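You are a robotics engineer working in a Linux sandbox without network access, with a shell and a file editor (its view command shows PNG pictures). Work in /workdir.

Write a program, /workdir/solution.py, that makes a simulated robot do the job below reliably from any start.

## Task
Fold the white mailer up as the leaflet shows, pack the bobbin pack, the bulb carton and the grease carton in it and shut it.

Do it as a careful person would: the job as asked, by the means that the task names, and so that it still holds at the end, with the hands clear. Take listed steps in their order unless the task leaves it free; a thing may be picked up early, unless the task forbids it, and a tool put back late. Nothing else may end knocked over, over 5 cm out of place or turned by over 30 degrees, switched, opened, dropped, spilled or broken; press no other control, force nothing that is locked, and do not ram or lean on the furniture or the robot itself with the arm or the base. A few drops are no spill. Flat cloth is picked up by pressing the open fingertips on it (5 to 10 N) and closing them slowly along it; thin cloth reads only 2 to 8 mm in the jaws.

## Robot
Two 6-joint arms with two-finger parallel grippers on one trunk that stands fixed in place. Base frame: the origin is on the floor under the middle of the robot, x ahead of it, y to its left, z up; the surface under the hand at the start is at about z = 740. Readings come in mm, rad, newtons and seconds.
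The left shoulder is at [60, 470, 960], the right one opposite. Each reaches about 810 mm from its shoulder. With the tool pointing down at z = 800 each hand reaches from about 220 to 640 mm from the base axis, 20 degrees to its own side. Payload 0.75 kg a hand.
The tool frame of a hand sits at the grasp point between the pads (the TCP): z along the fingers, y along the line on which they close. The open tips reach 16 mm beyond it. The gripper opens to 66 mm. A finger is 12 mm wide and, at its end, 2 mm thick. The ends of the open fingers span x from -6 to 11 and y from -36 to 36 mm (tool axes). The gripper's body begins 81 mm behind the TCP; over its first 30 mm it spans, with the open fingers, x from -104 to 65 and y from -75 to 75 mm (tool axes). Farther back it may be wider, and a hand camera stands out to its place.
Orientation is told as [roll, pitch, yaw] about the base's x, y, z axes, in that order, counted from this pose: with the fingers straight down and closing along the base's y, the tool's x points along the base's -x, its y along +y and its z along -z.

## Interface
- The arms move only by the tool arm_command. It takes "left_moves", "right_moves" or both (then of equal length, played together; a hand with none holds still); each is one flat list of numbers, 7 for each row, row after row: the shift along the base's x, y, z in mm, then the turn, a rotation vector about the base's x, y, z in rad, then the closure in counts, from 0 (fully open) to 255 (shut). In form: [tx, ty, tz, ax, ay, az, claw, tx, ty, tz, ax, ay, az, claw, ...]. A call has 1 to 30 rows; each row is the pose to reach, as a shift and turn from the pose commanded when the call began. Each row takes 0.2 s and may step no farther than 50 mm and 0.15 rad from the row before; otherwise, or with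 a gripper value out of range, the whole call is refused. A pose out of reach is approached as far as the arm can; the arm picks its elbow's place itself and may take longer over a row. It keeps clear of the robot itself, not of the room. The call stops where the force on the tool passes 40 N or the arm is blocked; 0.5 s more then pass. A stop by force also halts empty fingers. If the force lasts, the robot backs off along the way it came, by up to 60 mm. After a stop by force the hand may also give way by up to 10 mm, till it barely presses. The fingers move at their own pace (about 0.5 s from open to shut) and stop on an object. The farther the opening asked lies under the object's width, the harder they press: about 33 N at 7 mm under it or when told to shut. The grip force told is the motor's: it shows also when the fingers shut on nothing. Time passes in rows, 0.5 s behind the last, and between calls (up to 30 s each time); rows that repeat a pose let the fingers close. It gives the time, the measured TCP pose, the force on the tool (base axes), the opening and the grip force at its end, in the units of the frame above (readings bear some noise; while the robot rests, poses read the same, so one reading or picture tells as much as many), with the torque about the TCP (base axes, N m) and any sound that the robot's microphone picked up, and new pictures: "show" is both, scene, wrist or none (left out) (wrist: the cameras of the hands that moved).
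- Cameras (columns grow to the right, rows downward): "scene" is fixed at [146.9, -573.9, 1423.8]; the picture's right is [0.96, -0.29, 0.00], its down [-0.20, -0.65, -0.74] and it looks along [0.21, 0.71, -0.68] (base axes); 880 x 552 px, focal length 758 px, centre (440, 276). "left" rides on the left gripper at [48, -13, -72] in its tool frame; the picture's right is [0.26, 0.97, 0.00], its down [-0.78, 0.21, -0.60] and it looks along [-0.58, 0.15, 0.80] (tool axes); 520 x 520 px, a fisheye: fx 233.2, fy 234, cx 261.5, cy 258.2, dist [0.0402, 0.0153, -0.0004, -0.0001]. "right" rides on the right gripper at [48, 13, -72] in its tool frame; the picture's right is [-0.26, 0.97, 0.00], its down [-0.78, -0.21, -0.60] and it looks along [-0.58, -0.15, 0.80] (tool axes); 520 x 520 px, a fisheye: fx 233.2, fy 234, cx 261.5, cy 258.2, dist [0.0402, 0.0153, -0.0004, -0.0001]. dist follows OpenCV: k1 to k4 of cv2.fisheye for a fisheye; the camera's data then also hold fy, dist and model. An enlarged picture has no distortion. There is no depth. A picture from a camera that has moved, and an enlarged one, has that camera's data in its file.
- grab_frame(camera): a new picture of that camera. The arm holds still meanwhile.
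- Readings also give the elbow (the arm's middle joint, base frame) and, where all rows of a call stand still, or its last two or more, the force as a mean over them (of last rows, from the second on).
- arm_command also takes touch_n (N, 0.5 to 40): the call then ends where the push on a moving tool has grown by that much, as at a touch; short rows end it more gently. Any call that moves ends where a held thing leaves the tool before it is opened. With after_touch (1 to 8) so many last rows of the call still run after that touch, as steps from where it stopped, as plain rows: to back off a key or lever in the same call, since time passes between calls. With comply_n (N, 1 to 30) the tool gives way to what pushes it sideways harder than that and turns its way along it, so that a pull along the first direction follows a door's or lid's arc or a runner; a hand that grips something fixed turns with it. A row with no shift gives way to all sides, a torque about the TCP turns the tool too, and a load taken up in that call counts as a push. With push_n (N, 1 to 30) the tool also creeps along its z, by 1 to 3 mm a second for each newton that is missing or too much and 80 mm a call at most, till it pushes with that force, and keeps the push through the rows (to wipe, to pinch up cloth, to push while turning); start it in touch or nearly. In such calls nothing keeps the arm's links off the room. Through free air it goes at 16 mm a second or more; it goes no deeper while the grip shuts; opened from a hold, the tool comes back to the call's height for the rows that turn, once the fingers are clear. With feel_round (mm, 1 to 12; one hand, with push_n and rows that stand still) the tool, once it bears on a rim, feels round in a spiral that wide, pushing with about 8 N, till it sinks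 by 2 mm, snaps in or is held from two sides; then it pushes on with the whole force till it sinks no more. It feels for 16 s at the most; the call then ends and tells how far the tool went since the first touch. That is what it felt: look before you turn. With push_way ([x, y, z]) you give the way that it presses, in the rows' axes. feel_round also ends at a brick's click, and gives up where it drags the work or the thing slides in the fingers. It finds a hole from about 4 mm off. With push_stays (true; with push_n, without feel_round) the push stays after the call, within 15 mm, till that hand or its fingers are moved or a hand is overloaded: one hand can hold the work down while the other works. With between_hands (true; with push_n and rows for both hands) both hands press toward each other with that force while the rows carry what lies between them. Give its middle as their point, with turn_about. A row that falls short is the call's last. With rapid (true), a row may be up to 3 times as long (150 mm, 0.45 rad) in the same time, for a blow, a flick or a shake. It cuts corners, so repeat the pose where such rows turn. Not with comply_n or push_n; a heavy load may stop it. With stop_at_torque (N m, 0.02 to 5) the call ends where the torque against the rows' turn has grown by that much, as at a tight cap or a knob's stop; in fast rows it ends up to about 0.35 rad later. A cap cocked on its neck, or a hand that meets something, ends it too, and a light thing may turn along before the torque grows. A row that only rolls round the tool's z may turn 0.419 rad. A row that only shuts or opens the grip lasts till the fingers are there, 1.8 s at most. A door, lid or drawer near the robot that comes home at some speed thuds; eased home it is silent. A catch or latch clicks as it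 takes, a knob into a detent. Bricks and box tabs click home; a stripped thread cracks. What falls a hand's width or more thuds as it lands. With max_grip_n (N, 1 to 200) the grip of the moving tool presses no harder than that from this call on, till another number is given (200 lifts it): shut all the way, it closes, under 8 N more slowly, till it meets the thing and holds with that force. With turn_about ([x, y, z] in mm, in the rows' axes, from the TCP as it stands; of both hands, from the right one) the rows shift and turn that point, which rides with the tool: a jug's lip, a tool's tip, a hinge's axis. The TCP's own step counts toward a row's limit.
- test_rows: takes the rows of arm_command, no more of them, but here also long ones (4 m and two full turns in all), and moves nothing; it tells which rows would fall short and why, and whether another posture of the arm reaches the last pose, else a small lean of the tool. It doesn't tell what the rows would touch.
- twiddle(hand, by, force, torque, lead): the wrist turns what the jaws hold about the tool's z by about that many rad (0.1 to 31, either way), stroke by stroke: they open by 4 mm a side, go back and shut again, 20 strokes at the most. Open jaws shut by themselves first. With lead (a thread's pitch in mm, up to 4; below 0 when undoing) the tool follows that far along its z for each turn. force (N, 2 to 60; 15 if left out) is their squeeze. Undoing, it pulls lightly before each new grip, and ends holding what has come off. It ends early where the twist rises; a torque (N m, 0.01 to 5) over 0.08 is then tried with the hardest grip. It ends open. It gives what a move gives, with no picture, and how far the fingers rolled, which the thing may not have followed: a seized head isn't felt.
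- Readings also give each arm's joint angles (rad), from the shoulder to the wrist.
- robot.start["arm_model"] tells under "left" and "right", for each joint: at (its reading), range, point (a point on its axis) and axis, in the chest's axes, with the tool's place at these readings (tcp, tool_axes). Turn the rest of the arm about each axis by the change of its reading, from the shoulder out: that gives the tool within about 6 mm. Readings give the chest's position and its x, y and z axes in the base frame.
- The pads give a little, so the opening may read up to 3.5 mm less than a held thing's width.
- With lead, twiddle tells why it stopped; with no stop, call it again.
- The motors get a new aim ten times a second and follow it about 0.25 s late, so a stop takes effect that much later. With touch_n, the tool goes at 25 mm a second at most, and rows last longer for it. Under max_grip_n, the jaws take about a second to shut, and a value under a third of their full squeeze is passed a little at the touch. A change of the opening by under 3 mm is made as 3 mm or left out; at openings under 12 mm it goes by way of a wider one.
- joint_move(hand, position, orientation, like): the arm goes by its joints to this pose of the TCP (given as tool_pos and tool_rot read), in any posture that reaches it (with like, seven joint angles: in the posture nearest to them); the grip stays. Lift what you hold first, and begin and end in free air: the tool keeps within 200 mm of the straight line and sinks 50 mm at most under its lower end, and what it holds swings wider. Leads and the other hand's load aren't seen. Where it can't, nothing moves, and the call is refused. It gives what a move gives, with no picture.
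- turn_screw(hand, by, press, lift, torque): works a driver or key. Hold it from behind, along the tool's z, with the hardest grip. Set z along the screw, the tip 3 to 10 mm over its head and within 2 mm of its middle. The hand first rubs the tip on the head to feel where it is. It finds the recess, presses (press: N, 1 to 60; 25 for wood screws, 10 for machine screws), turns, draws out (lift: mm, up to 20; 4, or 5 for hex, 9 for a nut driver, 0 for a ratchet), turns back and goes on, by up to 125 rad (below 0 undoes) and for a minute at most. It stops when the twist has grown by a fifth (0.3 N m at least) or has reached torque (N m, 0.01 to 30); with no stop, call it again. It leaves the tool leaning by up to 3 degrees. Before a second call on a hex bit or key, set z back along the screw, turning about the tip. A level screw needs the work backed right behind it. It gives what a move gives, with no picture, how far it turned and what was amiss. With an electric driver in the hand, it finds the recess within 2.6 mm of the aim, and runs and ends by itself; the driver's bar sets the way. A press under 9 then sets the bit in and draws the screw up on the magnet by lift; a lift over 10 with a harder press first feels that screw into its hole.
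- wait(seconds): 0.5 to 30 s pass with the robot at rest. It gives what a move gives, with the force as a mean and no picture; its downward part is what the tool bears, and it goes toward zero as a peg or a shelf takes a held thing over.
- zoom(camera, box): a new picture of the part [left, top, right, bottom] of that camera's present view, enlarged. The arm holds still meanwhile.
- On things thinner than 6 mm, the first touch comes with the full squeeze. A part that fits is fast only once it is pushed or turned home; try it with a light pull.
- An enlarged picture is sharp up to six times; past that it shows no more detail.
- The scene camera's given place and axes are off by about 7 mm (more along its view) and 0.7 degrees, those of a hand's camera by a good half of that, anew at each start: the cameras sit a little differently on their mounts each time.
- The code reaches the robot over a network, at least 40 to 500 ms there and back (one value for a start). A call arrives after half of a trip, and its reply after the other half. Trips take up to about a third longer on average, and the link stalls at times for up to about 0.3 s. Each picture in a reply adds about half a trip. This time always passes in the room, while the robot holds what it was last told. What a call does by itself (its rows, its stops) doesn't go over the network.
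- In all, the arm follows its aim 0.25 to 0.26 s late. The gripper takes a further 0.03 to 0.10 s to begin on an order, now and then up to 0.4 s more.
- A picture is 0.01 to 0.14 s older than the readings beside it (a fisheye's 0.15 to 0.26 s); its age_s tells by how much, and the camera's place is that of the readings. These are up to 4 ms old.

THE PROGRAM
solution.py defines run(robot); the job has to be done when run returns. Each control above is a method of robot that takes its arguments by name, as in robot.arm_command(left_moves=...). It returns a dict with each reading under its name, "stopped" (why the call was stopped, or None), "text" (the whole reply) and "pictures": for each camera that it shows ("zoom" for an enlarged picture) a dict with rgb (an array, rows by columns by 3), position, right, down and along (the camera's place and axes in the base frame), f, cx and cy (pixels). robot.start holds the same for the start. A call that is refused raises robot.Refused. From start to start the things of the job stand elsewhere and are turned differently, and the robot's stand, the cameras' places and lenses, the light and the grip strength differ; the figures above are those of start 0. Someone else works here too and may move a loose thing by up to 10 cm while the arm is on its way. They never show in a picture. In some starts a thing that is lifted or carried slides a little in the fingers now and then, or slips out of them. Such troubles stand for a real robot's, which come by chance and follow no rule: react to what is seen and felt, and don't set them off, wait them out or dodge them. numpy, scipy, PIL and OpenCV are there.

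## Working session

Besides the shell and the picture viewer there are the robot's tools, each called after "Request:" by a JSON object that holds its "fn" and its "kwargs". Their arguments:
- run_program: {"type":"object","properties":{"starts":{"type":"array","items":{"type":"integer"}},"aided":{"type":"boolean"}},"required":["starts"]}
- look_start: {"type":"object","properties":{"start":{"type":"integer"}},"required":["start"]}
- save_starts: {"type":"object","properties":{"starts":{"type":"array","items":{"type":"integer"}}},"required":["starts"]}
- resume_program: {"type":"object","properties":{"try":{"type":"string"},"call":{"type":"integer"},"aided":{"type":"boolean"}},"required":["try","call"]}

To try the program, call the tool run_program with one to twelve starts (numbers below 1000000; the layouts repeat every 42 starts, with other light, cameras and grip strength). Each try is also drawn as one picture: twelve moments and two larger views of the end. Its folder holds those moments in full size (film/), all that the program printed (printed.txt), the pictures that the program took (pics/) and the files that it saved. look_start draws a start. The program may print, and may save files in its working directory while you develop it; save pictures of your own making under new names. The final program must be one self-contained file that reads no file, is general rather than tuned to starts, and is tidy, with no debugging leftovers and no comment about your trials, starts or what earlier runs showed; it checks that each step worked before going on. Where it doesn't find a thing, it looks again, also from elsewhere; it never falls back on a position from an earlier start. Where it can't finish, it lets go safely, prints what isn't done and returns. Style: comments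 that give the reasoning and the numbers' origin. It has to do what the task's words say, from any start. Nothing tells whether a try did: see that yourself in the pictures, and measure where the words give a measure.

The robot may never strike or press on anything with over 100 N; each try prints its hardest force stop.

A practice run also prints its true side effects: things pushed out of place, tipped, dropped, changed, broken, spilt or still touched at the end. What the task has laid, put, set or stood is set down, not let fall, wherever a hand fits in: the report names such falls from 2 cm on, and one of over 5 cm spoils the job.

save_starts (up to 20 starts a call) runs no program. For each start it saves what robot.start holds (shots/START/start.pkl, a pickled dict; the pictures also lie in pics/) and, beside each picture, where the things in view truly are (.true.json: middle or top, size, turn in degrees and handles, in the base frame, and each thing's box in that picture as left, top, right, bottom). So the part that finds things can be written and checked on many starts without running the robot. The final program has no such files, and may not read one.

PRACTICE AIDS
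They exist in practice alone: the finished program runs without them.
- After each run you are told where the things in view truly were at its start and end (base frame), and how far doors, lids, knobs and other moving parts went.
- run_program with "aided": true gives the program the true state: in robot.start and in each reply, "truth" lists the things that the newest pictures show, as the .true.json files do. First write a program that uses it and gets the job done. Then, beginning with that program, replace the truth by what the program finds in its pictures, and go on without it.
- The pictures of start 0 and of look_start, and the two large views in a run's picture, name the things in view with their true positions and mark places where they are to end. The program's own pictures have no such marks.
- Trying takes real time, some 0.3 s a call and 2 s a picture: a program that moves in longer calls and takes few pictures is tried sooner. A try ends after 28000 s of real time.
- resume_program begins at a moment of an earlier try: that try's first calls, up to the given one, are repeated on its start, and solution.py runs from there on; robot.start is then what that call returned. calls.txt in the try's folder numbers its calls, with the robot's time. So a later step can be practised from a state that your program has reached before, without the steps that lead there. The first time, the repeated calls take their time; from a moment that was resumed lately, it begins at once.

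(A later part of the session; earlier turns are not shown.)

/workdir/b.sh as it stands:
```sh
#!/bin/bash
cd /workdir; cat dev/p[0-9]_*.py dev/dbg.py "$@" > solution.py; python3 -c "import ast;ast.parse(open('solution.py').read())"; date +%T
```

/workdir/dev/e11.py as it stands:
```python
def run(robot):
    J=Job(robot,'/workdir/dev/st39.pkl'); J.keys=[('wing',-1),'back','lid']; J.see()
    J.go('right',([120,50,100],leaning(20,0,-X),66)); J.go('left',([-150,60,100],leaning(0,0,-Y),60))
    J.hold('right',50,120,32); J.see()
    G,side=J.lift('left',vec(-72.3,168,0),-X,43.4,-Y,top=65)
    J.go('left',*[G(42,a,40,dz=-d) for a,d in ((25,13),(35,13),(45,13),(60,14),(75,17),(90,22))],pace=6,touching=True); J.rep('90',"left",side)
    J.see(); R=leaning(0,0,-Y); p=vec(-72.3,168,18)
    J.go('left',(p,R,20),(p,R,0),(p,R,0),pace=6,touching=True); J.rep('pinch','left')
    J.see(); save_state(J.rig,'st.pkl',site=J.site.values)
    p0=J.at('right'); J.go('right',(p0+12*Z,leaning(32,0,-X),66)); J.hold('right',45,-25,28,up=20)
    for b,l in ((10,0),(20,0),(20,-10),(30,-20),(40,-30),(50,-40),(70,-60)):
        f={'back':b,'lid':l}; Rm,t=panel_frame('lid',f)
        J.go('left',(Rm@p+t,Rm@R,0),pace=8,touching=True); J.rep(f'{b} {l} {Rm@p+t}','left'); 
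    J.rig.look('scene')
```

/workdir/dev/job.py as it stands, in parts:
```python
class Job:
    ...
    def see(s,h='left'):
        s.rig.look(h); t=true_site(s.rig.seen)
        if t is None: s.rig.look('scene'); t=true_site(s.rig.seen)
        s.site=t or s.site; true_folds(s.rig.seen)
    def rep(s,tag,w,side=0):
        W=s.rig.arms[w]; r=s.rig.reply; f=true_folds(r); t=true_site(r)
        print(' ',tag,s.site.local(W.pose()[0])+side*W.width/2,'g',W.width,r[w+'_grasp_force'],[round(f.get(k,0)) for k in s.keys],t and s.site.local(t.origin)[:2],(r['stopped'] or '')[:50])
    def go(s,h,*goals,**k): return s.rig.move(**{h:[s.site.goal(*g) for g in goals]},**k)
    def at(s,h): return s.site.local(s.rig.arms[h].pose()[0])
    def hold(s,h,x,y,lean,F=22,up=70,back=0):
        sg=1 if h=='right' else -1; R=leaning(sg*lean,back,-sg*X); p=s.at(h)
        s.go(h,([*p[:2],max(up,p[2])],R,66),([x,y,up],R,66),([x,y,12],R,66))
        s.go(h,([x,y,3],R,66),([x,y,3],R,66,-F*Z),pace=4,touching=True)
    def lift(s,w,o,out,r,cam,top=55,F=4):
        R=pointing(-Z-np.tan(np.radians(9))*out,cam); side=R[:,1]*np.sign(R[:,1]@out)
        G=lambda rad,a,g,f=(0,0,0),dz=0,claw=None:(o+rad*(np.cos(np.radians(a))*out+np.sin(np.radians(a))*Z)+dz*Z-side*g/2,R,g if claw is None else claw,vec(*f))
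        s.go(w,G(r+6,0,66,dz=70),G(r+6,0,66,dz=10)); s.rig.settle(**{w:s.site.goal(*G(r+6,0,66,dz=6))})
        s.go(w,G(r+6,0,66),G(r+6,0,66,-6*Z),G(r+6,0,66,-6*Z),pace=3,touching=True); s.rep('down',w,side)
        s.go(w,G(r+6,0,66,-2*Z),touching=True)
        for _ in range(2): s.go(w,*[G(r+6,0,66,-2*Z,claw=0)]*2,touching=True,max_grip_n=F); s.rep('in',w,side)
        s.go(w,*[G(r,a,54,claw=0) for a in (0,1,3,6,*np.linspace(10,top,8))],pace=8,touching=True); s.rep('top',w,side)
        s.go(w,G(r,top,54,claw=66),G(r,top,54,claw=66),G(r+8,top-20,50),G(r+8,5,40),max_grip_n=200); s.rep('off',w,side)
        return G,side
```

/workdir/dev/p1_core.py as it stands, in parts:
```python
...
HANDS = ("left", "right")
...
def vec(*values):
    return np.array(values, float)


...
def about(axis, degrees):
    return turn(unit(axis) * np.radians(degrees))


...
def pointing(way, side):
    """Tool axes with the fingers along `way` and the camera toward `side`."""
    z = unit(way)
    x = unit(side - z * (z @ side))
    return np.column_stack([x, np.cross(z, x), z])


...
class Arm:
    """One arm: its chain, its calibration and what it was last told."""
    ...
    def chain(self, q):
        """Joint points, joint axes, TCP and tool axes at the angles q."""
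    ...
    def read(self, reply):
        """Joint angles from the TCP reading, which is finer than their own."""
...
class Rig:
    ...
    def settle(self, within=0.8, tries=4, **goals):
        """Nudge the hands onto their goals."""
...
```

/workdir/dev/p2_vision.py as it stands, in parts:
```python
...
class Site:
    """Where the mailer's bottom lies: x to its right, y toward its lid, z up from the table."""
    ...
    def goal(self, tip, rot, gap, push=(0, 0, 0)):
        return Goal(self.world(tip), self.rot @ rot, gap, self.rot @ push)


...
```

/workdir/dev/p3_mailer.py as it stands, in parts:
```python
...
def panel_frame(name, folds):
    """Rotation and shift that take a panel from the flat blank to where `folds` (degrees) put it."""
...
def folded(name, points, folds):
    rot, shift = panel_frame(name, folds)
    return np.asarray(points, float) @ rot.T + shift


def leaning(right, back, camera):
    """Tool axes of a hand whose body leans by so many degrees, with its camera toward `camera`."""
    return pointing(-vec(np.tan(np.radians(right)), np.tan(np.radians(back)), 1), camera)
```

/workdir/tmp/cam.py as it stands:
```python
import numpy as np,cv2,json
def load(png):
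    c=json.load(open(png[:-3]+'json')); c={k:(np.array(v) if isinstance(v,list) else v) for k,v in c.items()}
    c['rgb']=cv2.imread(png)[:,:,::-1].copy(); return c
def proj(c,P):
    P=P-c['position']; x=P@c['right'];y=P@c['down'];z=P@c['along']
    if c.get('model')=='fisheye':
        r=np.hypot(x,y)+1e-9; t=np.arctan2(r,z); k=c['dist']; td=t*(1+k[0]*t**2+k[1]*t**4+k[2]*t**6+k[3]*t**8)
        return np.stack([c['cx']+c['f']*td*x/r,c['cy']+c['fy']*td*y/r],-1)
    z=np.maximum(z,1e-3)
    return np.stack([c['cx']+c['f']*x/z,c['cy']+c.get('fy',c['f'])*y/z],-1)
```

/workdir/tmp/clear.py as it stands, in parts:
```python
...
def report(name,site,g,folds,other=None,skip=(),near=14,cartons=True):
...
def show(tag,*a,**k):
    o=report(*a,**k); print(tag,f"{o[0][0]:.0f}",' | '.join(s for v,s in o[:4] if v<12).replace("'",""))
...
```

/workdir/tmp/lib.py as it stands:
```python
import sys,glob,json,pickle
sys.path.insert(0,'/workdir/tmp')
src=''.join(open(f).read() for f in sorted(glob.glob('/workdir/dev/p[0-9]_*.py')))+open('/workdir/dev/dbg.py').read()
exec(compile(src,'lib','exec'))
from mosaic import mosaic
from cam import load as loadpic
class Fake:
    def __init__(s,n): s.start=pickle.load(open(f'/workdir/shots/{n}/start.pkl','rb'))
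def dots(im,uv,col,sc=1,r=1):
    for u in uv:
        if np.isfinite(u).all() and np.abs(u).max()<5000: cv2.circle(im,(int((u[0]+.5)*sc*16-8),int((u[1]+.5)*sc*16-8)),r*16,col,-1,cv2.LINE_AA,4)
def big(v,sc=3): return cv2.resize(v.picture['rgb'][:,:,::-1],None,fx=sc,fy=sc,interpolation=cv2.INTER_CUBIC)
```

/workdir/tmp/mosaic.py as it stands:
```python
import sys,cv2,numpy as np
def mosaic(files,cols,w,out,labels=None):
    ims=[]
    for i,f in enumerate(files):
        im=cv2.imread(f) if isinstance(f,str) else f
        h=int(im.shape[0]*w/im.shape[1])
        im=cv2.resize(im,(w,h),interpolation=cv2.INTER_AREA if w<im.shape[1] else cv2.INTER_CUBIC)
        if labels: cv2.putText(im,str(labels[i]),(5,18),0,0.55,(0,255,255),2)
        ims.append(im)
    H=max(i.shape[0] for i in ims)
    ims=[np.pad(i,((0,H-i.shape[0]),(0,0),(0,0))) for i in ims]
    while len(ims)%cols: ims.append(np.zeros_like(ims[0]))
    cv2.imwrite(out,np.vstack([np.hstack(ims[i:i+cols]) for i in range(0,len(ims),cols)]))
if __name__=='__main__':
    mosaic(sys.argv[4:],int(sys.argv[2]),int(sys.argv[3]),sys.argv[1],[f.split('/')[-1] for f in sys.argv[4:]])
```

Request:
{"fn": "resume_program", "kwargs": {"try": "011_start39", "call": 30, "aided": true}}

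```text
start 39: the program ran to its end; ended at 96 s after 32 calls; force stops 0; side effects: parcel is still touched; parcel front is still touched; picture: runs/026_start39/film.png
truly, at the start (base frame, mm): white mailer middle [320.0, 115.0, 741.0], turned -90.0 degrees; bobbin pack middle [511.0, -94.0, 748.0], turned -104.0 degrees; white mailer inside top [324.0, 115.0, 743.0], turned -90.0 degrees; bulb carton middle [423.0, -125.0, 753.0], turned 169.0 degrees; grease carton middle [324.0, -195.0, 750.0], turned -52.0 degrees; white mailer left back ear middle [399.0, 219.0, 741.0], turned to 0.0 degrees (shut 90.0, open 0.0); white mailer back wall middle [400.0, 115.0, 741.0], turned to -0.0 degrees (shut 90.0, open 0.0); white mailer left outer wall middle [319.0, 225.0, 741.0], turned to -0.0 degrees (shut 90.0, open 0.0); white mailer left lid wing middle [480.0, 207.0, 741.0], turned to 0.0 degrees (shut 90.0, open 0.0); white mailer left wall top middle [319.0, 255.0, 741.0], turned to 0.0 degrees (shut 90.0, open 0.0); white mailer lid middle [479.0, 115.0, 741.0], turned to -0.0 degrees (shut 90.0, open 0.0); white mailer left inner wall middle [319.0, 284.0, 741.0], turned to 0.0 degrees (shut 90.0, open 0.0); white mailer left front ear middle [240.0, 218.0, 741.0], turned to -0.0 degrees (shut 90.0, open 0.0); white mailer front wall middle [239.0, 115.0, 741.0], turned to -0.0 degrees (shut 90.0, open 0.0); white mailer right back ear middle [399.0, 12.0, 741.0], turned to 0.0 degrees (shut 90.0, open 0.0); white mailer right lid wing middle [480.0, 24.0, 741.0], turned to 0.0 degrees (shut 90.0, open 0.0)
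truly, at the end (base frame, mm): white mailer middle [318.0, 111.0, 741.0], turned -90.0 degrees; bobbin pack middle [511.0, -94.0, 748.0], turned -104.0 degrees; white mailer inside top [322.0, 111.0, 743.0], turned -90.0 degrees; bulb carton middle [423.0, -125.0, 753.0], turned 169.0 degrees; grease carton middle [324.0, -195.0, 750.0], turned -52.0 degrees; white mailer right outer wall middle [318.0, 1.0, 741.0], turned to 0.0 degrees (shut 90.0, open 0.0); white mailer right front ear middle [239.0, 8.0, 741.0], turned to 0.0 degrees (shut 90.0, open 0.0); white mailer front wall middle [238.0, 111.0, 741.0], turned to 0.0 degrees (shut 90.0, open 0.0); white mailer right wall top middle [318.0, -29.0, 742.0], turned to -0.0 degrees (shut 90.0, open 0.0); white mailer left lid wing middle [478.0, 203.0, 742.0], turned to 0.1 degrees (shut 90.0, open 0.0); white mailer left back ear middle [397.0, 215.0, 742.0], turned to 0.0 degrees (shut 90.0, open 0.0); white mailer right back ear middle [397.0, 8.0, 742.0], turned to 0.2 degrees (shut 90.0, open 0.0); white mailer right inner wall middle [318.0, -58.0, 742.0], turned to -0.0 degrees (shut 90.0, open 0.0); white mailer back wall middle [399.0, 111.0, 741.0], turned to 0.0 degrees (shut 90.0, open 0.0); white mailer lid middle [477.0, 112.0, 742.0], turned to -0.0 degrees (shut 90.0, open 0.0); white mailer tuck flap middle [553.0, 112.0, 742.0], turned to 0.0 degrees (shut 90.0, open 0.0)
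truly, parts that move: white mailer left back ear turns from 90 (shut) to 0 (open) degrees: 0 at the start, 0 to 0 on the way, 0 at the end; white mailer back wall turns from 90 (shut) to 0 (open) degrees: -0 at the start, -0 to -0 on the way, 0 at the end; white mailer left outer wall turns from 90 (shut) to 0 (open) degrees: -0 at the start, -0 to 0.1 on the way, 0.1 at the end; white mailer left lid wing turns from 90 (shut) to 0 (open) degrees: 0 at the start, 0 to 0.1 on the way, 0.1 at the end; white mailer left wall top turns from 90 (shut) to 0 (open) degrees: 0 at the start, 0 to 0 on the way, 0 at the end; white mailer lid turns from 90 (shut) to 0 (open) degrees: -0 at the start, -0 to 0.1 on the way, -0 at the end; white mailer left inner wall turns from 90 (shut) to 0 (open) degrees: 0 at the start, 0 to 0 on the way, -0 at the end; white mailer left front ear turns from 90 (shut) to 0 (open) degrees: -0 at the start, -0 to -0 on the way, -0 at the end
  down [-120.9  168.1   -0.1] g 65.9 0.1 [0, 0, 0] [0. 0.] 
  in [-91.4 169.9   4.8] g 0.0 14.4 [0, 0, 0] [0. 0.] 
  in [-91.3 169.9   4.8] g 0.0 14.7 [0, 0, 0] [0. 0.] 
  top [-63.4 165.8  44.1] g 0.0 14.7 [0, 0, 0] [0. 0.] 
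  off [-122.4  167.9    8.5] g 39.7 0.0 [0, 0, 0] [0. 0.] 
  90 [-71.8 167.2  19.1] g 39.7 0.1 [0, 0, 0] [0. 0.] 
  pinch [-72.2 166.7  16.5] g 0.0 25.8 [0, 0, 0] [0. 0.] 
  10 0 [-72.3 163.4  37.5] [-71.2 162.5  35.3] g 0.0 25.9 [0, 0, 0] [ 4. -2.] 
  20 0 [-72.3 155.5  56. ] [-70.  154.2  53.5] g 0.0 25.5 [0, 0, 0] [ 4. -2.] 
  20 -10 [-72.3 161.   46.5] [-71.8 160.3  44.7] g 0.0 25.8 [0, 0, 0] [ 4. -2.] 
  30 -20 [-72.3 157.1  54.8] [-71.2 156.2  50.3] g 0.0 25.7 [0, 0, 0] [ 4. -2.] 
  40 -30 [-72.3 151.8  62.4] [-71.6 150.9  58.1] g 0.0 25.6 [0, 0, 0] [ 4. -2.] 
  50 -40 [-72.3 145.3  68.9] [-72.3 145.5  65.7] g 0.0 25.7 [0, 0, 0] [ 4. -2.] 
  70 -60 [-72.3 129.3  78.1] [-71.5 129.8  75. ] g 0.0 26.1 [0, 0, 0] [ 4. -2.]
```

```bash
cd /workdir && python3 - <<'E'
s=open('dev/job.py').read()
a=s.index("    def lift(s,")
s=s[:a]+'''    def lift(s,w,o,out,r,cam,top=55,over=10,lean=9):
        R=pointing(-Z-np.tan(np.radians(lean))*out,cam); side=R[:,1]*np.sign(R[:,1]@out); W=s.rig.arms[w]
        G=lambda rad,a,g,f=(0,0,0),dz=0:(o+rad*(np.cos(np.radians(a))*out+np.sin(np.radians(a))*Z)+dz*Z-side*g/2,R,g,vec(*f))
        s.go(w,G(r+6,0,66,dz=70),G(r+6,0,66,dz=14)); s.rig.settle(**{w:s.site.goal(*G(r+6,0,66,dz=9))})
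        zs=[]; z=lambda:(s.at(w)+side*W.width/2)[2]
        for dz in range(3,-19,-3):
            s.go(w,G(r+6,0,66,dz=dz),pace=3,touching=True); zs.append(z())
            if len(zs)>2 and zs[-3]-zs[-1]<2.2 and zs[-1]<3: break
        print('  stair',dz,np.array(zs)); s.rep('down',w,side)
        g=66-2*(6+over)
        s.go(w,*[G(r-over,0,g,dz=dz)]*2,touching=True); s.rep('in',w,side)
        s.go(w,G(r-over,0,g,dz=dz+6),pace=2,touching=True); s.rep('eased',w,side)
        s.go(w,*[G(r-over,a,g,dz=(dz+6)*(1-a/top)+over*np.sin(np.radians(a))*.5) for a in np.linspace(0,top,10)],pace=8,touching=True); s.rep('top',w,side)
        s.go(w,G(r,top-5,66),G(r+8,top-25,50),G(r+8,5,40)); s.rep('off',w,side)
        return G,side
'''
open('dev/job.py','w').write(s)
E
cat > dev/e12.py <<'E'
def run(robot):
    J=Job(robot,'/workdir/dev/st39.pkl'); J.see()
    for s,w,h in ((-1,'left','right'),(1,'right','left')):
        J.go(h,([-s*120,50,100],leaning(-s*20,0,s*X),66)); J.go(w,([s*150,0,100],leaning(0,0,-Y),66))
        for y,hinge,r,yh,keys in ((168,72.3,43.4,120,[('wing',s)]),(74,80,49.3,60,[('back ear',s)]),(-74,80,49.3,-10,[('front ear',s)]),(0,143.1,50.3,0,[('outer',s),('top',s),('inner',s)])):
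            if s>0 and y>100: continue
            J.keys=keys; print(w,keys[-1])
            J.go(w,([s*(hinge+r-25),y,90],leaning(s*9,0,-Y),66))
            J.hold(h,-s*50,yh,32 if yh>100 else 25); J.see(w)
            J.lift(w,vec(s*hinge,y,0),s*X,r,-Y,top=60); J.go(w,([s*(hinge+r),y,80],leaning(s*9,0,-Y),66))
E
./b.sh dev/job.py dev/e12.py
```

```text
00:00:20
```

Request:
{"fn": "resume_program", "kwargs": {"try": "011_start39", "call": 30, "aided": true}}

```text
start 39: the program ran to its end; ended at 218 s after 133 calls; force stops 1, the hardest at 40 N; side effects: parcel is still touched; picture: runs/027_start39/film.png
truly, at the start (base frame, mm): white mailer middle [320.0, 115.0, 741.0], turned -90.0 degrees; bobbin pack middle [511.0, -94.0, 748.0], turned -104.0 degrees; white mailer inside top [324.0, 115.0, 743.0], turned -90.0 degrees; bulb carton middle [423.0, -125.0, 753.0], turned 169.0 degrees; grease carton middle [324.0, -195.0, 750.0], turned -52.0 degrees; white mailer left back ear middle [399.0, 219.0, 741.0], turned to 0.0 degrees (shut 90.0, open 0.0); white mailer back wall middle [400.0, 115.0, 741.0], turned to -0.0 degrees (shut 90.0, open 0.0); white mailer left outer wall middle [319.0, 225.0, 741.0], turned to -0.0 degrees (shut 90.0, open 0.0); white mailer left lid wing middle [480.0, 207.0, 741.0], turned to 0.0 degrees (shut 90.0, open 0.0); white mailer left wall top middle [319.0, 255.0, 741.0], turned to 0.0 degrees (shut 90.0, open 0.0); white mailer lid middle [479.0, 115.0, 741.0], turned to -0.0 degrees (shut 90.0, open 0.0); white mailer left inner wall middle [319.0, 284.0, 741.0], turned to 0.0 degrees (shut 90.0, open 0.0); white mailer left front ear middle [240.0, 218.0, 741.0], turned to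 -0.0 degrees (shut 90.0, open 0.0); white mailer front wall middle [239.0, 115.0, 741.0], turned to -0.0 degrees (shut 90.0, open 0.0); white mailer right back ear middle [399.0, 12.0, 741.0], turned to 0.0 degrees (shut 90.0, open 0.0); white mailer right lid wing middle [480.0, 24.0, 741.0], turned to 0.0 degrees (shut 90.0, open 0.0)
truly, at the end (base frame, mm): white mailer middle [310.0, 92.0, 741.0], turned -92.0 degrees; bobbin pack middle [511.0, -94.0, 748.0], turned -104.0 degrees; white mailer inside top [314.0, 92.0, 743.0], turned -92.0 degrees; bulb carton middle [423.0, -125.0, 753.0], turned 169.0 degrees; grease carton middle [324.0, -195.0, 750.0], turned -52.0 degrees; white mailer left outer wall middle [314.0, 202.0, 742.0], turned to 0.4 degrees (shut 90.0, open 0.0); white mailer left wall top middle [315.0, 232.0, 742.0], turned to -0.2 degrees (shut 90.0, open 0.0); white mailer left back ear middle [393.0, 191.0, 751.0], turned to 23.5 degrees (shut 90.0, open 0.0); white mailer left front ear middle [235.0, 196.0, 751.0], turned to 22.7 degrees (shut 90.0, open 0.0); white mailer right inner wall middle [304.0, -77.0, 746.0], turned to 4.3 degrees (shut 90.0, open 0.0); white mailer back wall middle [391.0, 89.0, 742.0], turned to 0.1 degrees (shut 90.0, open 0.0); white mailer front wall middle [230.0, 95.0, 742.0], turned to 0.1 degrees (shut 90.0, open 0.0); white mailer right wall top middle [305.0, -48.0, 742.0], turned to 2.9 degrees (shut 90.0, open 0.0); white mailer left inner wall middle [316.0, 261.0, 742.0], turned to -0.3 degrees (shut 90.0, open 0.0); white mailer right outer wall middle [306.0, -18.0, 742.0], turned to 0.3 degrees (shut 90.0, open 0.0); white mailer right back ear middle [386.0, -14.0, 742.0], turned to 0.8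 degrees (shut 90.0, open 0.0)
truly, parts that move: white mailer left back ear turns from 90 (shut) to 0 (open) degrees: 0 at the start, 0 to 55.8 on the way, 23.5 at the end; white mailer back wall turns from 90 (shut) to 0 (open) degrees: -0 at the start, -0 to 0.1 on the way, 0.1 at the end; white mailer left outer wall turns from 90 (shut) to 0 (open) degrees: -0 at the start, -0 to 0.4 on the way, 0.4 at the end; white mailer left lid wing turns from 90 (shut) to 0 (open) degrees: 0 at the start, 0 to 0.2 on the way, 0.2 at the end; white mailer left wall top turns from 90 (shut) to 0 (open) degrees: 0 at the start, -0.3 to 0 on the way, -0.2 at the end; white mailer lid turns from 90 (shut) to 0 (open) degrees: -0 at the start, -0 to 0.1 on the way, 0.1 at the end; white mailer left inner wall turns from 90 (shut) to 0 (open) degrees: 0 at the start, -0.4 to 0 on the way, -0.3 at the end; white mailer left front ear turns from 90 (shut) to 0 (open) degrees: -0 at the start, -0 to 54.2 on the way, 22.7 at the end
left ('wing', -1)
  stair -6 [ 5.2  0.9 -0.8 -1.1]
  down [-122.   170.3   -1.1] g 65.9 0.0 [0] [0. 0.] 
  in [-115.9  174.6   -1.4] g 34.6 1.4 [0] [-1.  1.] 
  eased [-115.8  174.5   -1.3] g 34.6 1.4 [0] [-1.  1.] 
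  top [-90.1 168.2  31.4] g 33.9 0.1 [0] [-1.  1.] 
  off [-125.4  171.4    7.6] g 40.0 0.1 [0] [-1.  1.] 
left ('back ear', -1)
  stair -6 [ 2.5 -0.8 -1.  -1.1]
  down [-134.8   74.2   -1.1] g 65.9 0.4 [0] [0. 0.] 
  in [-129.2   77.3   -1.4] g 35.2 3.5 [0] [1. 1.] 
  eased [-129.    77.2   -1.3] g 34.9 2.5 [0] [1. 1.] 
  top [-107.9   77.3   40.2] g 34.6 2.2 [56] [1. 1.] 
  off [-138.5   73.     6.4] g 40.6 0.1 [24] [1. 1.] 
left ('front ear', -1)
  stair -3 [ 1.  -1.  -1.1]
  down [-137.8  -75.    -1.1] g 65.9 1.2 [0] [0. 0.] 
  in [-130.3  -73.4   -1.1] g 35.8 5.5 [0] [0. 0.] 
  eased [-130.1  -73.6   -0.7] g 34.9 3.1 [0] [0. 0.] 
  top [-109.9  -73.7   39.3] g 34.9 3.3 [54] [0. 0.] 
  off [-139.2  -74.9    5.7] g 40.0 0.0 [23] [0. 0.] 
left ('inner', -1)
  stair -6 [ 3.4  0.7 -0.7 -0.8]
  down [-198.7    1.2   -0.8] g 65.9 0.8 [0, 0, 0] [1.  0.1] 
  in [-194.6    2.4   -0.8] g 48.6 0.0 [0, 0, 0] [1.  0.1] stopped in row 2 (left hand): the force on the too
  eased [-185.1   -0.8   -0.6] g 33.6 0.0 [0, 0, 0] [10.   0.5] 
  top [-163.7    0.    40.8] g 33.6 0.1 [0, 0, 0] [11.   0.6] 
  off [-200.4   -0.     7.7] g 40.3 0.1 [0, 0, 0] [11.   0.6] 
right ('back ear', 1)
  stair -3 [3.9 3.1 1.8]
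  down [131.6  74.7   1.8] g 65.9 0.0 [0] [-0.1  1. ] 
  in [124.4  78.7  -0.3] g 34.6 1.9 [0] [-1.1  1.9] 
  eased [124.7  78.7  -0.4] g 34.2 0.6 [0] [-0.1  2. ] 
  top [100.4  73.7  38.9] g 33.9 0.1 [1] [-0.1  2. ] 
  off [136.7  73.7   1.5] g 40.0 0.1 [1] [-0.1  2. ] 
right ('front ear', 1)
  stair -18 [5.8 5.5 5.3 5.2 5.  4.8 4.7 4.5]
  down [134.2 -74.4   4.5] g 65.6 0.1 [0] [0. 0.] 
  in [118.6 -74.4   6.8] g 33.6 0.1 [0] [0. 0.] 
  eased [118.8 -74.7   6.5] g 33.6 0.0 [0] [0. 0.] 
  top [118.9 -74.7   6.4] g 33.6 0.1 [0] [0. 0.] 
  off [142.1 -72.    1.4] g 40.0 0.1 [0] [0. 0.] 
right ('inner', 1)
  stair -9 [4.5 3.3 0.5 0.  0. ]
  down [197.3   0.8   0. ] g 65.9 0.2 [0, 0, 0] [-1. -0.] 
  in [188.1   1.8  -0.3] g 35.5 4.8 [0, 0, 0] [-2.  -0.1] 
  eased [188.1   1.7  -0.4] g 34.9 2.6 [0, 0, 0] [-2.  -0.1] 
  top [176.3   2.   34.3] g 35.2 3.9 [0, 19, 22] [-2.  -0.1] 
  off [202.4  -0.4   8.1] g 40.0 0.0 [0, 3, 4] [-2.  -0.1]
```

```bash
cd /workdir && python3 - <<'E'
s=open('dev/job.py').read()
a=s.index("    def lift(s,")
s=s[:a]+'''    def lift(s,w,o,out,r,cam,top=55,F=4.5,lean=9):
        R=pointing(-Z-np.tan(np.radians(lean))*out,cam); side=R[:,1]*np.sign(R[:,1]@out); W=s.rig.arms[w]
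        G=lambda rad,a,g,f=(0,0,0),dz=0,claw=None:(o+rad*(np.cos(np.radians(a))*out+np.sin(np.radians(a))*Z)+dz*Z-side*g/2,R,g if claw is None else claw,vec(*f))
        s.go(w,G(r+6,0,66,dz=70),G(r+6,0,66,dz=14)); s.rig.settle(**{w:s.site.goal(*G(r+6,0,66,dz=9))})
        zs=[]; z=lambda:(s.at(w)+side*W.width/2)[2]
        for dz in range(0,-19,-3):
            s.go(w,G(r+6,0,66,dz=dz),pace=3,touching=True); zs.append(z())
            if len(zs)>2 and zs[-3]-zs[-1]<1.2: break
        print('  stair',dz,np.array(zs)); s.rep('down',w,side)
        for _ in range(3):
            g=W.width; s.go(w,*[G(r+6,0,66,dz=dz,claw=0)]*2,touching=True,max_grip_n=F)
            if g-W.width<1: break
        s.rep('in',w,side)
        s.go(w,G(r,0,60,dz=dz+3,claw=0),G(r,0,60,dz=0,claw=0),pace=1.5,touching=True); s.rep('eased',w,side)
        s.go(w,*[G(r,a,56,claw=0) for a in (2,5,*np.linspace(10,top,8))],pace=8,touching=True); s.rep('top',w,side)
        s.go(w,G(r,top,56,claw=66),G(r,top,56,claw=66),G(r+8,top-20,50),G(r+8,5,40),max_grip_n=200); s.rep('off',w,side)
        return G,side
'''
open('dev/job.py','w').write(s)
E
./b.sh dev/job.py dev/e11.py
```

```text
00:03:54
```

Request:
{"fn": "resume_program", "kwargs": {"try": "011_start39", "call": 30, "aided": true}}

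```text
start 39: the program ran to its end; ended at 102 s after 34 calls; force stops 0; side effects: parcel is still touched; parcel front is still touched; parcel left dust is still touched; picture: runs/028_start39/film.png
truly, at the start (base frame, mm): white mailer middle [320.0, 115.0, 741.0], turned -90.0 degrees; bobbin pack middle [511.0, -94.0, 748.0], turned -104.0 degrees; white mailer inside top [324.0, 115.0, 743.0], turned -90.0 degrees; bulb carton middle [423.0, -125.0, 753.0], turned 169.0 degrees; grease carton middle [324.0, -195.0, 750.0], turned -52.0 degrees; white mailer left back ear middle [399.0, 219.0, 741.0], turned to 0.0 degrees (shut 90.0, open 0.0); white mailer back wall middle [400.0, 115.0, 741.0], turned to -0.0 degrees (shut 90.0, open 0.0); white mailer left outer wall middle [319.0, 225.0, 741.0], turned to -0.0 degrees (shut 90.0, open 0.0); white mailer left lid wing middle [480.0, 207.0, 741.0], turned to 0.0 degrees (shut 90.0, open 0.0); white mailer left wall top middle [319.0, 255.0, 741.0], turned to 0.0 degrees (shut 90.0, open 0.0); white mailer lid middle [479.0, 115.0, 741.0], turned to -0.0 degrees (shut 90.0, open 0.0); white mailer left inner wall middle [319.0, 284.0, 741.0], turned to 0.0 degrees (shut 90.0, open 0.0); white mailer left front ear middle [240.0, 218.0, 741.0], turned to -0.0 degrees (shut 90.0, open 0.0); white mailer front wall middle [239.0, 115.0, 741.0], turned to -0.0 degrees (shut 90.0, open 0.0); white mailer right back ear middle [399.0, 12.0, 741.0], turned to 0.0 degrees (shut 90.0, open 0.0); white mailer right lid wing middle [480.0, 24.0, 741.0], turned to 0.0 degrees (shut 90.0, open 0.0)
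truly, at the end (base frame, mm): white mailer middle [317.0, 118.0, 743.0], turned -89.0 degrees; bobbin pack middle [511.0, -94.0, 748.0], turned -104.0 degrees; white mailer inside top [321.0, 118.0, 744.0], turned -89.0 degrees; bulb carton middle [423.0, -125.0, 753.0], turned 169.0 degrees; grease carton middle [324.0, -195.0, 750.0], turned -52.0 degrees; white mailer left lid wing middle [453.0, 192.0, 813.0], turned to 88.2 degrees (shut 90.0, open 0.0); white mailer right outer wall middle [319.0, 8.0, 742.0], turned to 1.0 degrees (shut 90.0, open 0.0); white mailer right front ear middle [239.0, 13.0, 742.0], turned to 0.9 degrees (shut 90.0, open 0.0); white mailer lid middle [462.0, 120.0, 795.0], turned to -2.7 degrees (shut 90.0, open 0.0); white mailer front wall middle [236.0, 117.0, 743.0], turned to 0.1 degrees (shut 90.0, open 0.0); white mailer right wall top middle [319.0, -22.0, 742.0], turned to -0.0 degrees (shut 90.0, open 0.0); white mailer tuck flap middle [528.0, 121.0, 831.0], turned to 0.1 degrees (shut 90.0, open 0.0); white mailer left back ear middle [390.0, 223.0, 757.0], turned to 0.1 degrees (shut 90.0, open 0.0); white mailer right back ear middle [394.0, 16.0, 754.0], turned to 0.2 degrees (shut 90.0, open 0.0); white mailer right inner wall middle [320.0, -51.0, 742.0], turned to -0.0 degrees (shut 90.0, open 0.0); white mailer back wall middle [393.0, 119.0, 757.0], turned to 30.9 degrees (shut 90.0, open 0.0)
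truly, parts that move: white mailer left back ear turns from 90 (shut) to 0 (open) degrees: 0 at the start, 0 to 0.1 on the way, 0.1 at the end; white mailer back wall turns from 90 (shut) to 0 (open) degrees: -0 at the start, -0 to 30.9 on the way, 30.9 at the end; white mailer left outer wall turns from 90 (shut) to 0 (open) degrees: -0 at the start, -0 to -0 on the way, 0 at the end; white mailer left lid wing turns from 90 (shut) to 0 (open) degrees: 0 at the start, 0 to 89.7 on the way, 88.2 at the end; white mailer left wall top turns from 90 (shut) to 0 (open) degrees: 0 at the start, 0 to 0 on the way, -0 at the end; white mailer lid turns from 90 (shut) to 0 (open) degrees: -0 at the start, -4.1 to 5.2 on the way, -2.7 at the end; white mailer left inner wall turns from 90 (shut) to 0 (open) degrees: 0 at the start, 0 to 0 on the way, -0 at the end; white mailer left front ear turns from 90 (shut) to 0 (open) degrees: -0 at the start, -0 to -0 on the way, -0 at the end
  stair -6 [-0.3 -1.3 -1.3]
  down [-122.2  167.6   -1.3] g 65.9 0.1 [0, 0, 0] [0. 0.] 
  in [-114.8  173.6   -1.4] g 24.6 3.3 [0, 0, 0] [-1.  1.] 
  eased [-114.6  173.5   -0.1] g 22.4 3.4 [2, 0, 0] [-1.  1.] 
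  top [-62.9 165.1  42.5] g 0.0 1.5 [42, 0, 0] [-1.  1.] 
  off [-123.8  166.9    4.2] g 40.0 0.0 [33, 0, 0] [-1.  1.] 
  90 [-78.4 169.8  19.9] g 40.3 1.0 [76, 0, 0] [-1.  1.] 
  pinch [-73.1 168.4  17.8] g 1.9 33.3 [90, 0, 0] [0. 0.] 
  10 0 [-72.3 163.4  37.5] [-71.3 163.8  33.8] g 1.9 33.0 [90, 6, 4] [ 0. -1.] 
  20 0 [-72.3 155.5  56. ] [-72.  156.   50.8] g 1.9 33.0 [90, 14, 5] [ 0. -1.] 
  20 -10 [-72.3 161.   46.5] [-73.  161.2  42.4] g 1.9 33.4 [89, 14, -4] [ 0. -1.] 
  30 -20 [-72.3 157.1  54.8] [-74.1 157.5  48.3] g 1.9 32.8 [89, 16, -4] [ 0. -2.] 
  40 -30 [-72.3 151.8  62.4] [-74.7 152.9  56.3] g 1.9 32.8 [88, 20, -3] [-1. -2.] 
  50 -40 [-72.3 145.3  68.9] [-75.8 147.8  63. ] g 1.9 33.3 [88, 24, -3] [-0.9 -3. ] 
  70 -60 [-72.3 129.3  78.1] [-79.  135.9  74.4] g 1.9 32.9 [88, 31, -3] [-1.9 -4. ]
```

```bash
cd /workdir/tmp && cat > s1.py <<'E'
from clear import *
site=Site(330,100,-np.pi/2)
def rad(t): return vec(0,np.cos(np.radians(t)),np.sin(np.radians(t)))
hold=(vec(160,0,3),leaning(25,0,-X),66)
for th in (45,57,75,90,110,130,150,172):
    f={'back':th,('wing',-1):44}; best=[]
    tip=vec(-60,54,1.5)+45*rad(th)+5*rad(th-90)
    for lam in (20,30,40,50):
        for el in range(20,140,10):
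            if el>th+5: continue
            b=-np.sin(np.radians(lam))*X+np.cos(np.radians(lam))*rad(el)
            for psi in range(0,360,45):
                R=pointing(-b,X)@about(Z,psi)
                o=report('left',site,(tip,R,0),f,skip=(),near=25,cartons=False)
                best.append((round(o[0][0],1),lam,el,psi,o[0][1],o[1][1]))
    best.sort(key=lambda t:-t[0]); print(th)
    for b in best[:4]: print('   ',*b)
E
time python3 s1.py | tr -d "'"
```

```text
45
    -6.5 50 40 225 eye-table:3 f-@54-(wing, -1):0
    -7.8 50 50 225 f-@69-(wing, -1):0 f+@39-lid:0
    -8.8 40 40 225 rail@90-(wing, -1):2 f+@45-lid:0
    -9.0 50 40 270 rail@90-(wing, -1):2 q6:2.99
57
    -1.5 30 30 270 f+@30-lid:1 f+@33-(wing, -1):2
    -3.7 50 40 225 f-@36-(wing, -1):0 f-@27-lid:3
    -4.1 40 30 270 eye-table:6 f+@30-lid:2
    -6.0 50 50 225 f-@54-(wing, -1):0 f+@27-lid:0
75
    6.5 30 30 270 f-@27-lid:9 f-@27-(wing, -1):9
    5.1 20 30 225 f-@27-lid:8 reach:573
    3.9 30 30 225 f-@27-lid:6 f-@27-(wing, -1):7
    3.9 40 40 180 f-@27-lid:6 f-@27-(wing, -1):6
90
    11.9 30 30 225 f-@27-lid:14 f-@27-(wing, -1):15
    11.6 20 30 270 q5:1.86 reach:561
    11.5 20 30 225 q5:1.86 reach:562
    10.8 20 40 0 f+@27-lid:13 f+@27-(wing, -1):13
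110
    20.0 20 40 135 rail-table:30 f-@27-lid:23
    18.5 20 40 225 f-@27-lid:21 f-@27-(wing, -1):22
    18.2 20 40 0 f+@27-lid:21 f+@27-(wing, -1):21
    18.1 20 40 180 f-@27-lid:21 f-@27-(wing, -1):21
130
    21.2 20 50 180 f-@27-lid:24 f-@27-(wing, -1):24
    21.0 20 50 135 f+@27-(back ear, -1):24 f+@27-back:24
    20.9 20 40 225 f-@27-(back ear, -1):23 f-@27-back:24
    20.5 20 50 90 f+@27-back:23 f+@27-(back ear, -1):24
150
    23.1 20 60 180 f+@27-back:26 f+@27-(back ear, -1):26
    21.9 20 60 90 f+@27-(back ear, -1):24 f+@27-back:24
    21.2 20 60 0 f-@27-(back ear, -1):24 f-@27-back:24
    21.2 20 70 180 f-@27-lid:24 f-@27-(wing, -1):24
172
    21.0 20 70 225 f-@27-(back ear, -1):23 f-@27-back:24
    19.9 20 70 135 f+@27-(back ear, -1):22 f+@27-back:23
    19.9 20 70 180 f+@27-back:22 f+@27-(back ear, -1):22
    19.3 20 60 225 f+@27-back:22 f-@27-(back ear, -1):23
real	0m21.933s
user	0m21.691s
sys	0m0.220s
```

```bash
cd /workdir/tmp && cat > s2.py <<'E'
from clear import *
import sys
site=Site(330,100,-np.pi/2)
for th in (0,45,90,110,125,140,150,160):
    best=[]
    for w in (0,15,30,45,60,75,90):
        if th==0 and w<45: continue
        f={'back':th,('wing',-1):w}; Rm,t=panel_frame(('wing',-1),f); tip=Rm@vec(-72.3-16,178,1.5)+t
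        for ga in range(-30,71,10):
            b=Rm@vec(-np.cos(np.radians(ga)),np.sin(np.radians(ga)),0)
            R=pointing(-b,Rm@-Y)
            o=report('left',site,(tip,R,3),f,skip=[('wing',-1)],near=15,cartons=False)
            best.append((round(o[0][0],1),w,ga,o[0][1],o[1][1]))
    best.sort(key=lambda t:-t[0]); print(th,'feasible:',' '.join(f"w{w}:{min(g)}..{max(g)}" for w in (0,15,30,45,60,75,90) for g in [[b[2] for b in best if b[1]==w and b[0]>2]] if g))
    print('   ',*best[0])
E
time python3 s2.py | tr -d "'"
```

```text
0 feasible: w45:-10..10 w60:-10..20 w75:-10..20 w90:-30..10
    30.0 75 0 q5:0.90 f-@18-lid:33
45 feasible: w0:0..60 w15:-20..60 w30:0..70 w45:10..70 w60:30..70 w75:30..70 w90:-30..60
    30.0 15 10 f-@18-lid:31 f-@18-flap:41
90 feasible: w0:10..70 w15:20..70 w30:70..70 w45:70..70 w60:70..70 w75:20..70 w90:10..60
    24.4 0 30 f+@18-lid:26 q6:2.41
110 feasible: w15:-10..0 w60:50..70 w75:40..70 w90:40..60
    12.2 75 60 f-@18-lid:14 f-@30-flap:17
125 feasible: w0:-10..20
    16.1 0 0 q6:-2.58 eye@112-(inner, -1):33
140 feasible: 
    -2.3 0 10 rail-slab:12 rail-table:16
150 feasible: 
    -20.6 0 10 d405-slab:-7 rail-table:-9
160 feasible: 
    -47.9 0 0 rail-table:-38 d405-slab:-34
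real	0m5.813s
user	0m5.829s
sys	0m0.167s
```

```bash
cd /workdir/tmp && cat > s3.py <<'E'
from clear import *
def rad(t): return vec(0,np.cos(np.radians(t)),np.sin(np.radians(t)))
for site in (Site(330,100,-np.pi/2),Site(280,110,-np.pi/2),Site(380,70,-np.pi/2)):
  print(site.values)
  for th,el in ((0,88),(45,115),(80,128),(100,136),(112,140)):
    f={'back':th,('wing',-1):90}; tip=folded('lid',(-72.3,168,18),f); R=pointing(-rad(el),rad(el+90))
    show(f'A{th}','left',site,(tip,R,3),f,skip=[('wing',-1)],cartons=False)
  for psi in (225,250,270):
   for th,lam,el in ((60,35,33),(90,30,45),(130,25,65),(172,20,80)):
    f={'back':th,('wing',-1):44}; tip=vec(-60,54,1.5)+43*rad(th)+5*rad(th-90)
    b=-np.sin(np.radians(lam))*X+np.cos(np.radians(lam))*rad(el); R=pointing(-b,X)@about(Z,psi)
    if psi==250: show(f'B{psi} {th} {R[:,0]}','left',site,(tip,R,0),f,near=25,cartons=False)
E
python3 s3.py
```

```text
[330.  100.   -1.6]
A0 24 
A45 17 
A80 16 
A100 14 
A112 12 f-@15-lid:13 | f-@39-flap:16
B250 60 [-0.3  0.3 -0.9] -2 d405@110-flap:11 | f-@27-lid:1 | f-@27-(wing, -1):1 | f-@27-back:10
B250 90 [-0.3  0.5 -0.8] 4 d405@110-flap:17 | f-@27-(wing, -1):8 | f-@27-lid:8 | f-@27-back:14
B250 130 [-0.3  0.8 -0.5] 14 
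B250 172 [-0.3  0.9 -0.3] 15 
[280.  110.   -1.6]
A0 29 
A45 15 
A80 18 
A100 14 
A112 -4 eye-slab:10 | f-@15-lid:13 | f-@39-flap:16
B250 60 [-0.3  0.3 -0.9] -2 d405@110-flap:11 | f-@27-lid:1 | f-@27-(wing, -1):1 | f-@27-back:10
B250 90 [-0.3  0.5 -0.8] 4 d405@110-flap:17 | f-@27-(wing, -1):8 | f-@27-lid:8 | f-@27-back:14
B250 130 [-0.3  0.8 -0.5] 11 q6:2.67
B250 172 [-0.3  0.9 -0.3] 12 q5:0.60 | q6:2.65
[380.   70.   -1.6]
A0 -6 reach:596
A45 23 
A80 17 
A100 14 
A112 12 f-@15-lid:13 | f-@39-flap:16
B250 60 [-0.3  0.3 -0.9] -5 reach:595 | d405@110-flap:11 | f-@27-lid:1 | f-@27-(wing, -1):1
B250 90 [-0.3  0.5 -0.8] 4 d405@110-flap:17 | f-@27-(wing, -1):8 | f-@27-lid:8 | f-@27-back:14
B250 130 [-0.3  0.8 -0.5] 14 
B250 172 [-0.3  0.9 -0.3] 21 
```

```bash
cd /workdir/tmp && cat > s4.py <<'E'
from lib import *
np.set_printoptions(precision=3)
st=Fake(39).start
for n in HANDS:
    a=Arm(n,st); q=a.rest.copy(); q[3:]=0; P,A,t,R=a.chain(q); print(n,a.rest,a.limits.tolist()); print((P-t)@R); print(A@R)
E
python3 s4.py
```

```text
left [ 0.754  0.319  1.42  -0.001  1.427  0.749] [[-3.05433, 3.05433], [-1.81514, 1.22173], [0.03491, 3.10669], [-3.05433, 3.05433], [-1.8326, 2.19911], [-3.05433, 3.05433]]
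[[ 334.576    0.256 -595.982]
 [ 287.244    0.223 -603.961]
 [  -0.29     0.006 -499.688]
 [  -0.117    0.007 -299.78 ]
 [  -0.043    0.005 -199.756]
 [   0.055    0.014  -95.025]]
[[ 0.986  0.001  0.166]
 [-0.001  1.     0.   ]
 [-0.001  1.     0.   ]
 [-0.001  0.    -1.   ]
 [-0.001  1.    -0.   ]
 [-0.001 -0.    -1.   ]]
right [ 0.738  0.246  1.421 -0.     1.496  0.733] [[-3.05433, 3.05433], [-1.81514, 1.22173], [0.03491, 3.10669], [-3.05433, 3.05433], [-1.8326, 2.19911], [-3.05433, 3.05433]]
[[ 335.217   -0.226 -598.945]
 [ 287.339   -0.193 -603.552]
 [  -0.326    0.033 -499.736]
 [  -0.172    0.019 -299.812]
 [  -0.156   -0.019 -199.748]
 [  -0.046   -0.027  -94.922]]
[[-0.995  0.001 -0.096]
 [ 0.001  1.    -0.   ]
 [ 0.001  1.    -0.   ]
 [ 0.001  0.     1.   ]
 [ 0.001  1.     0.   ]
 [ 0.001  0.     1.   ]]
```

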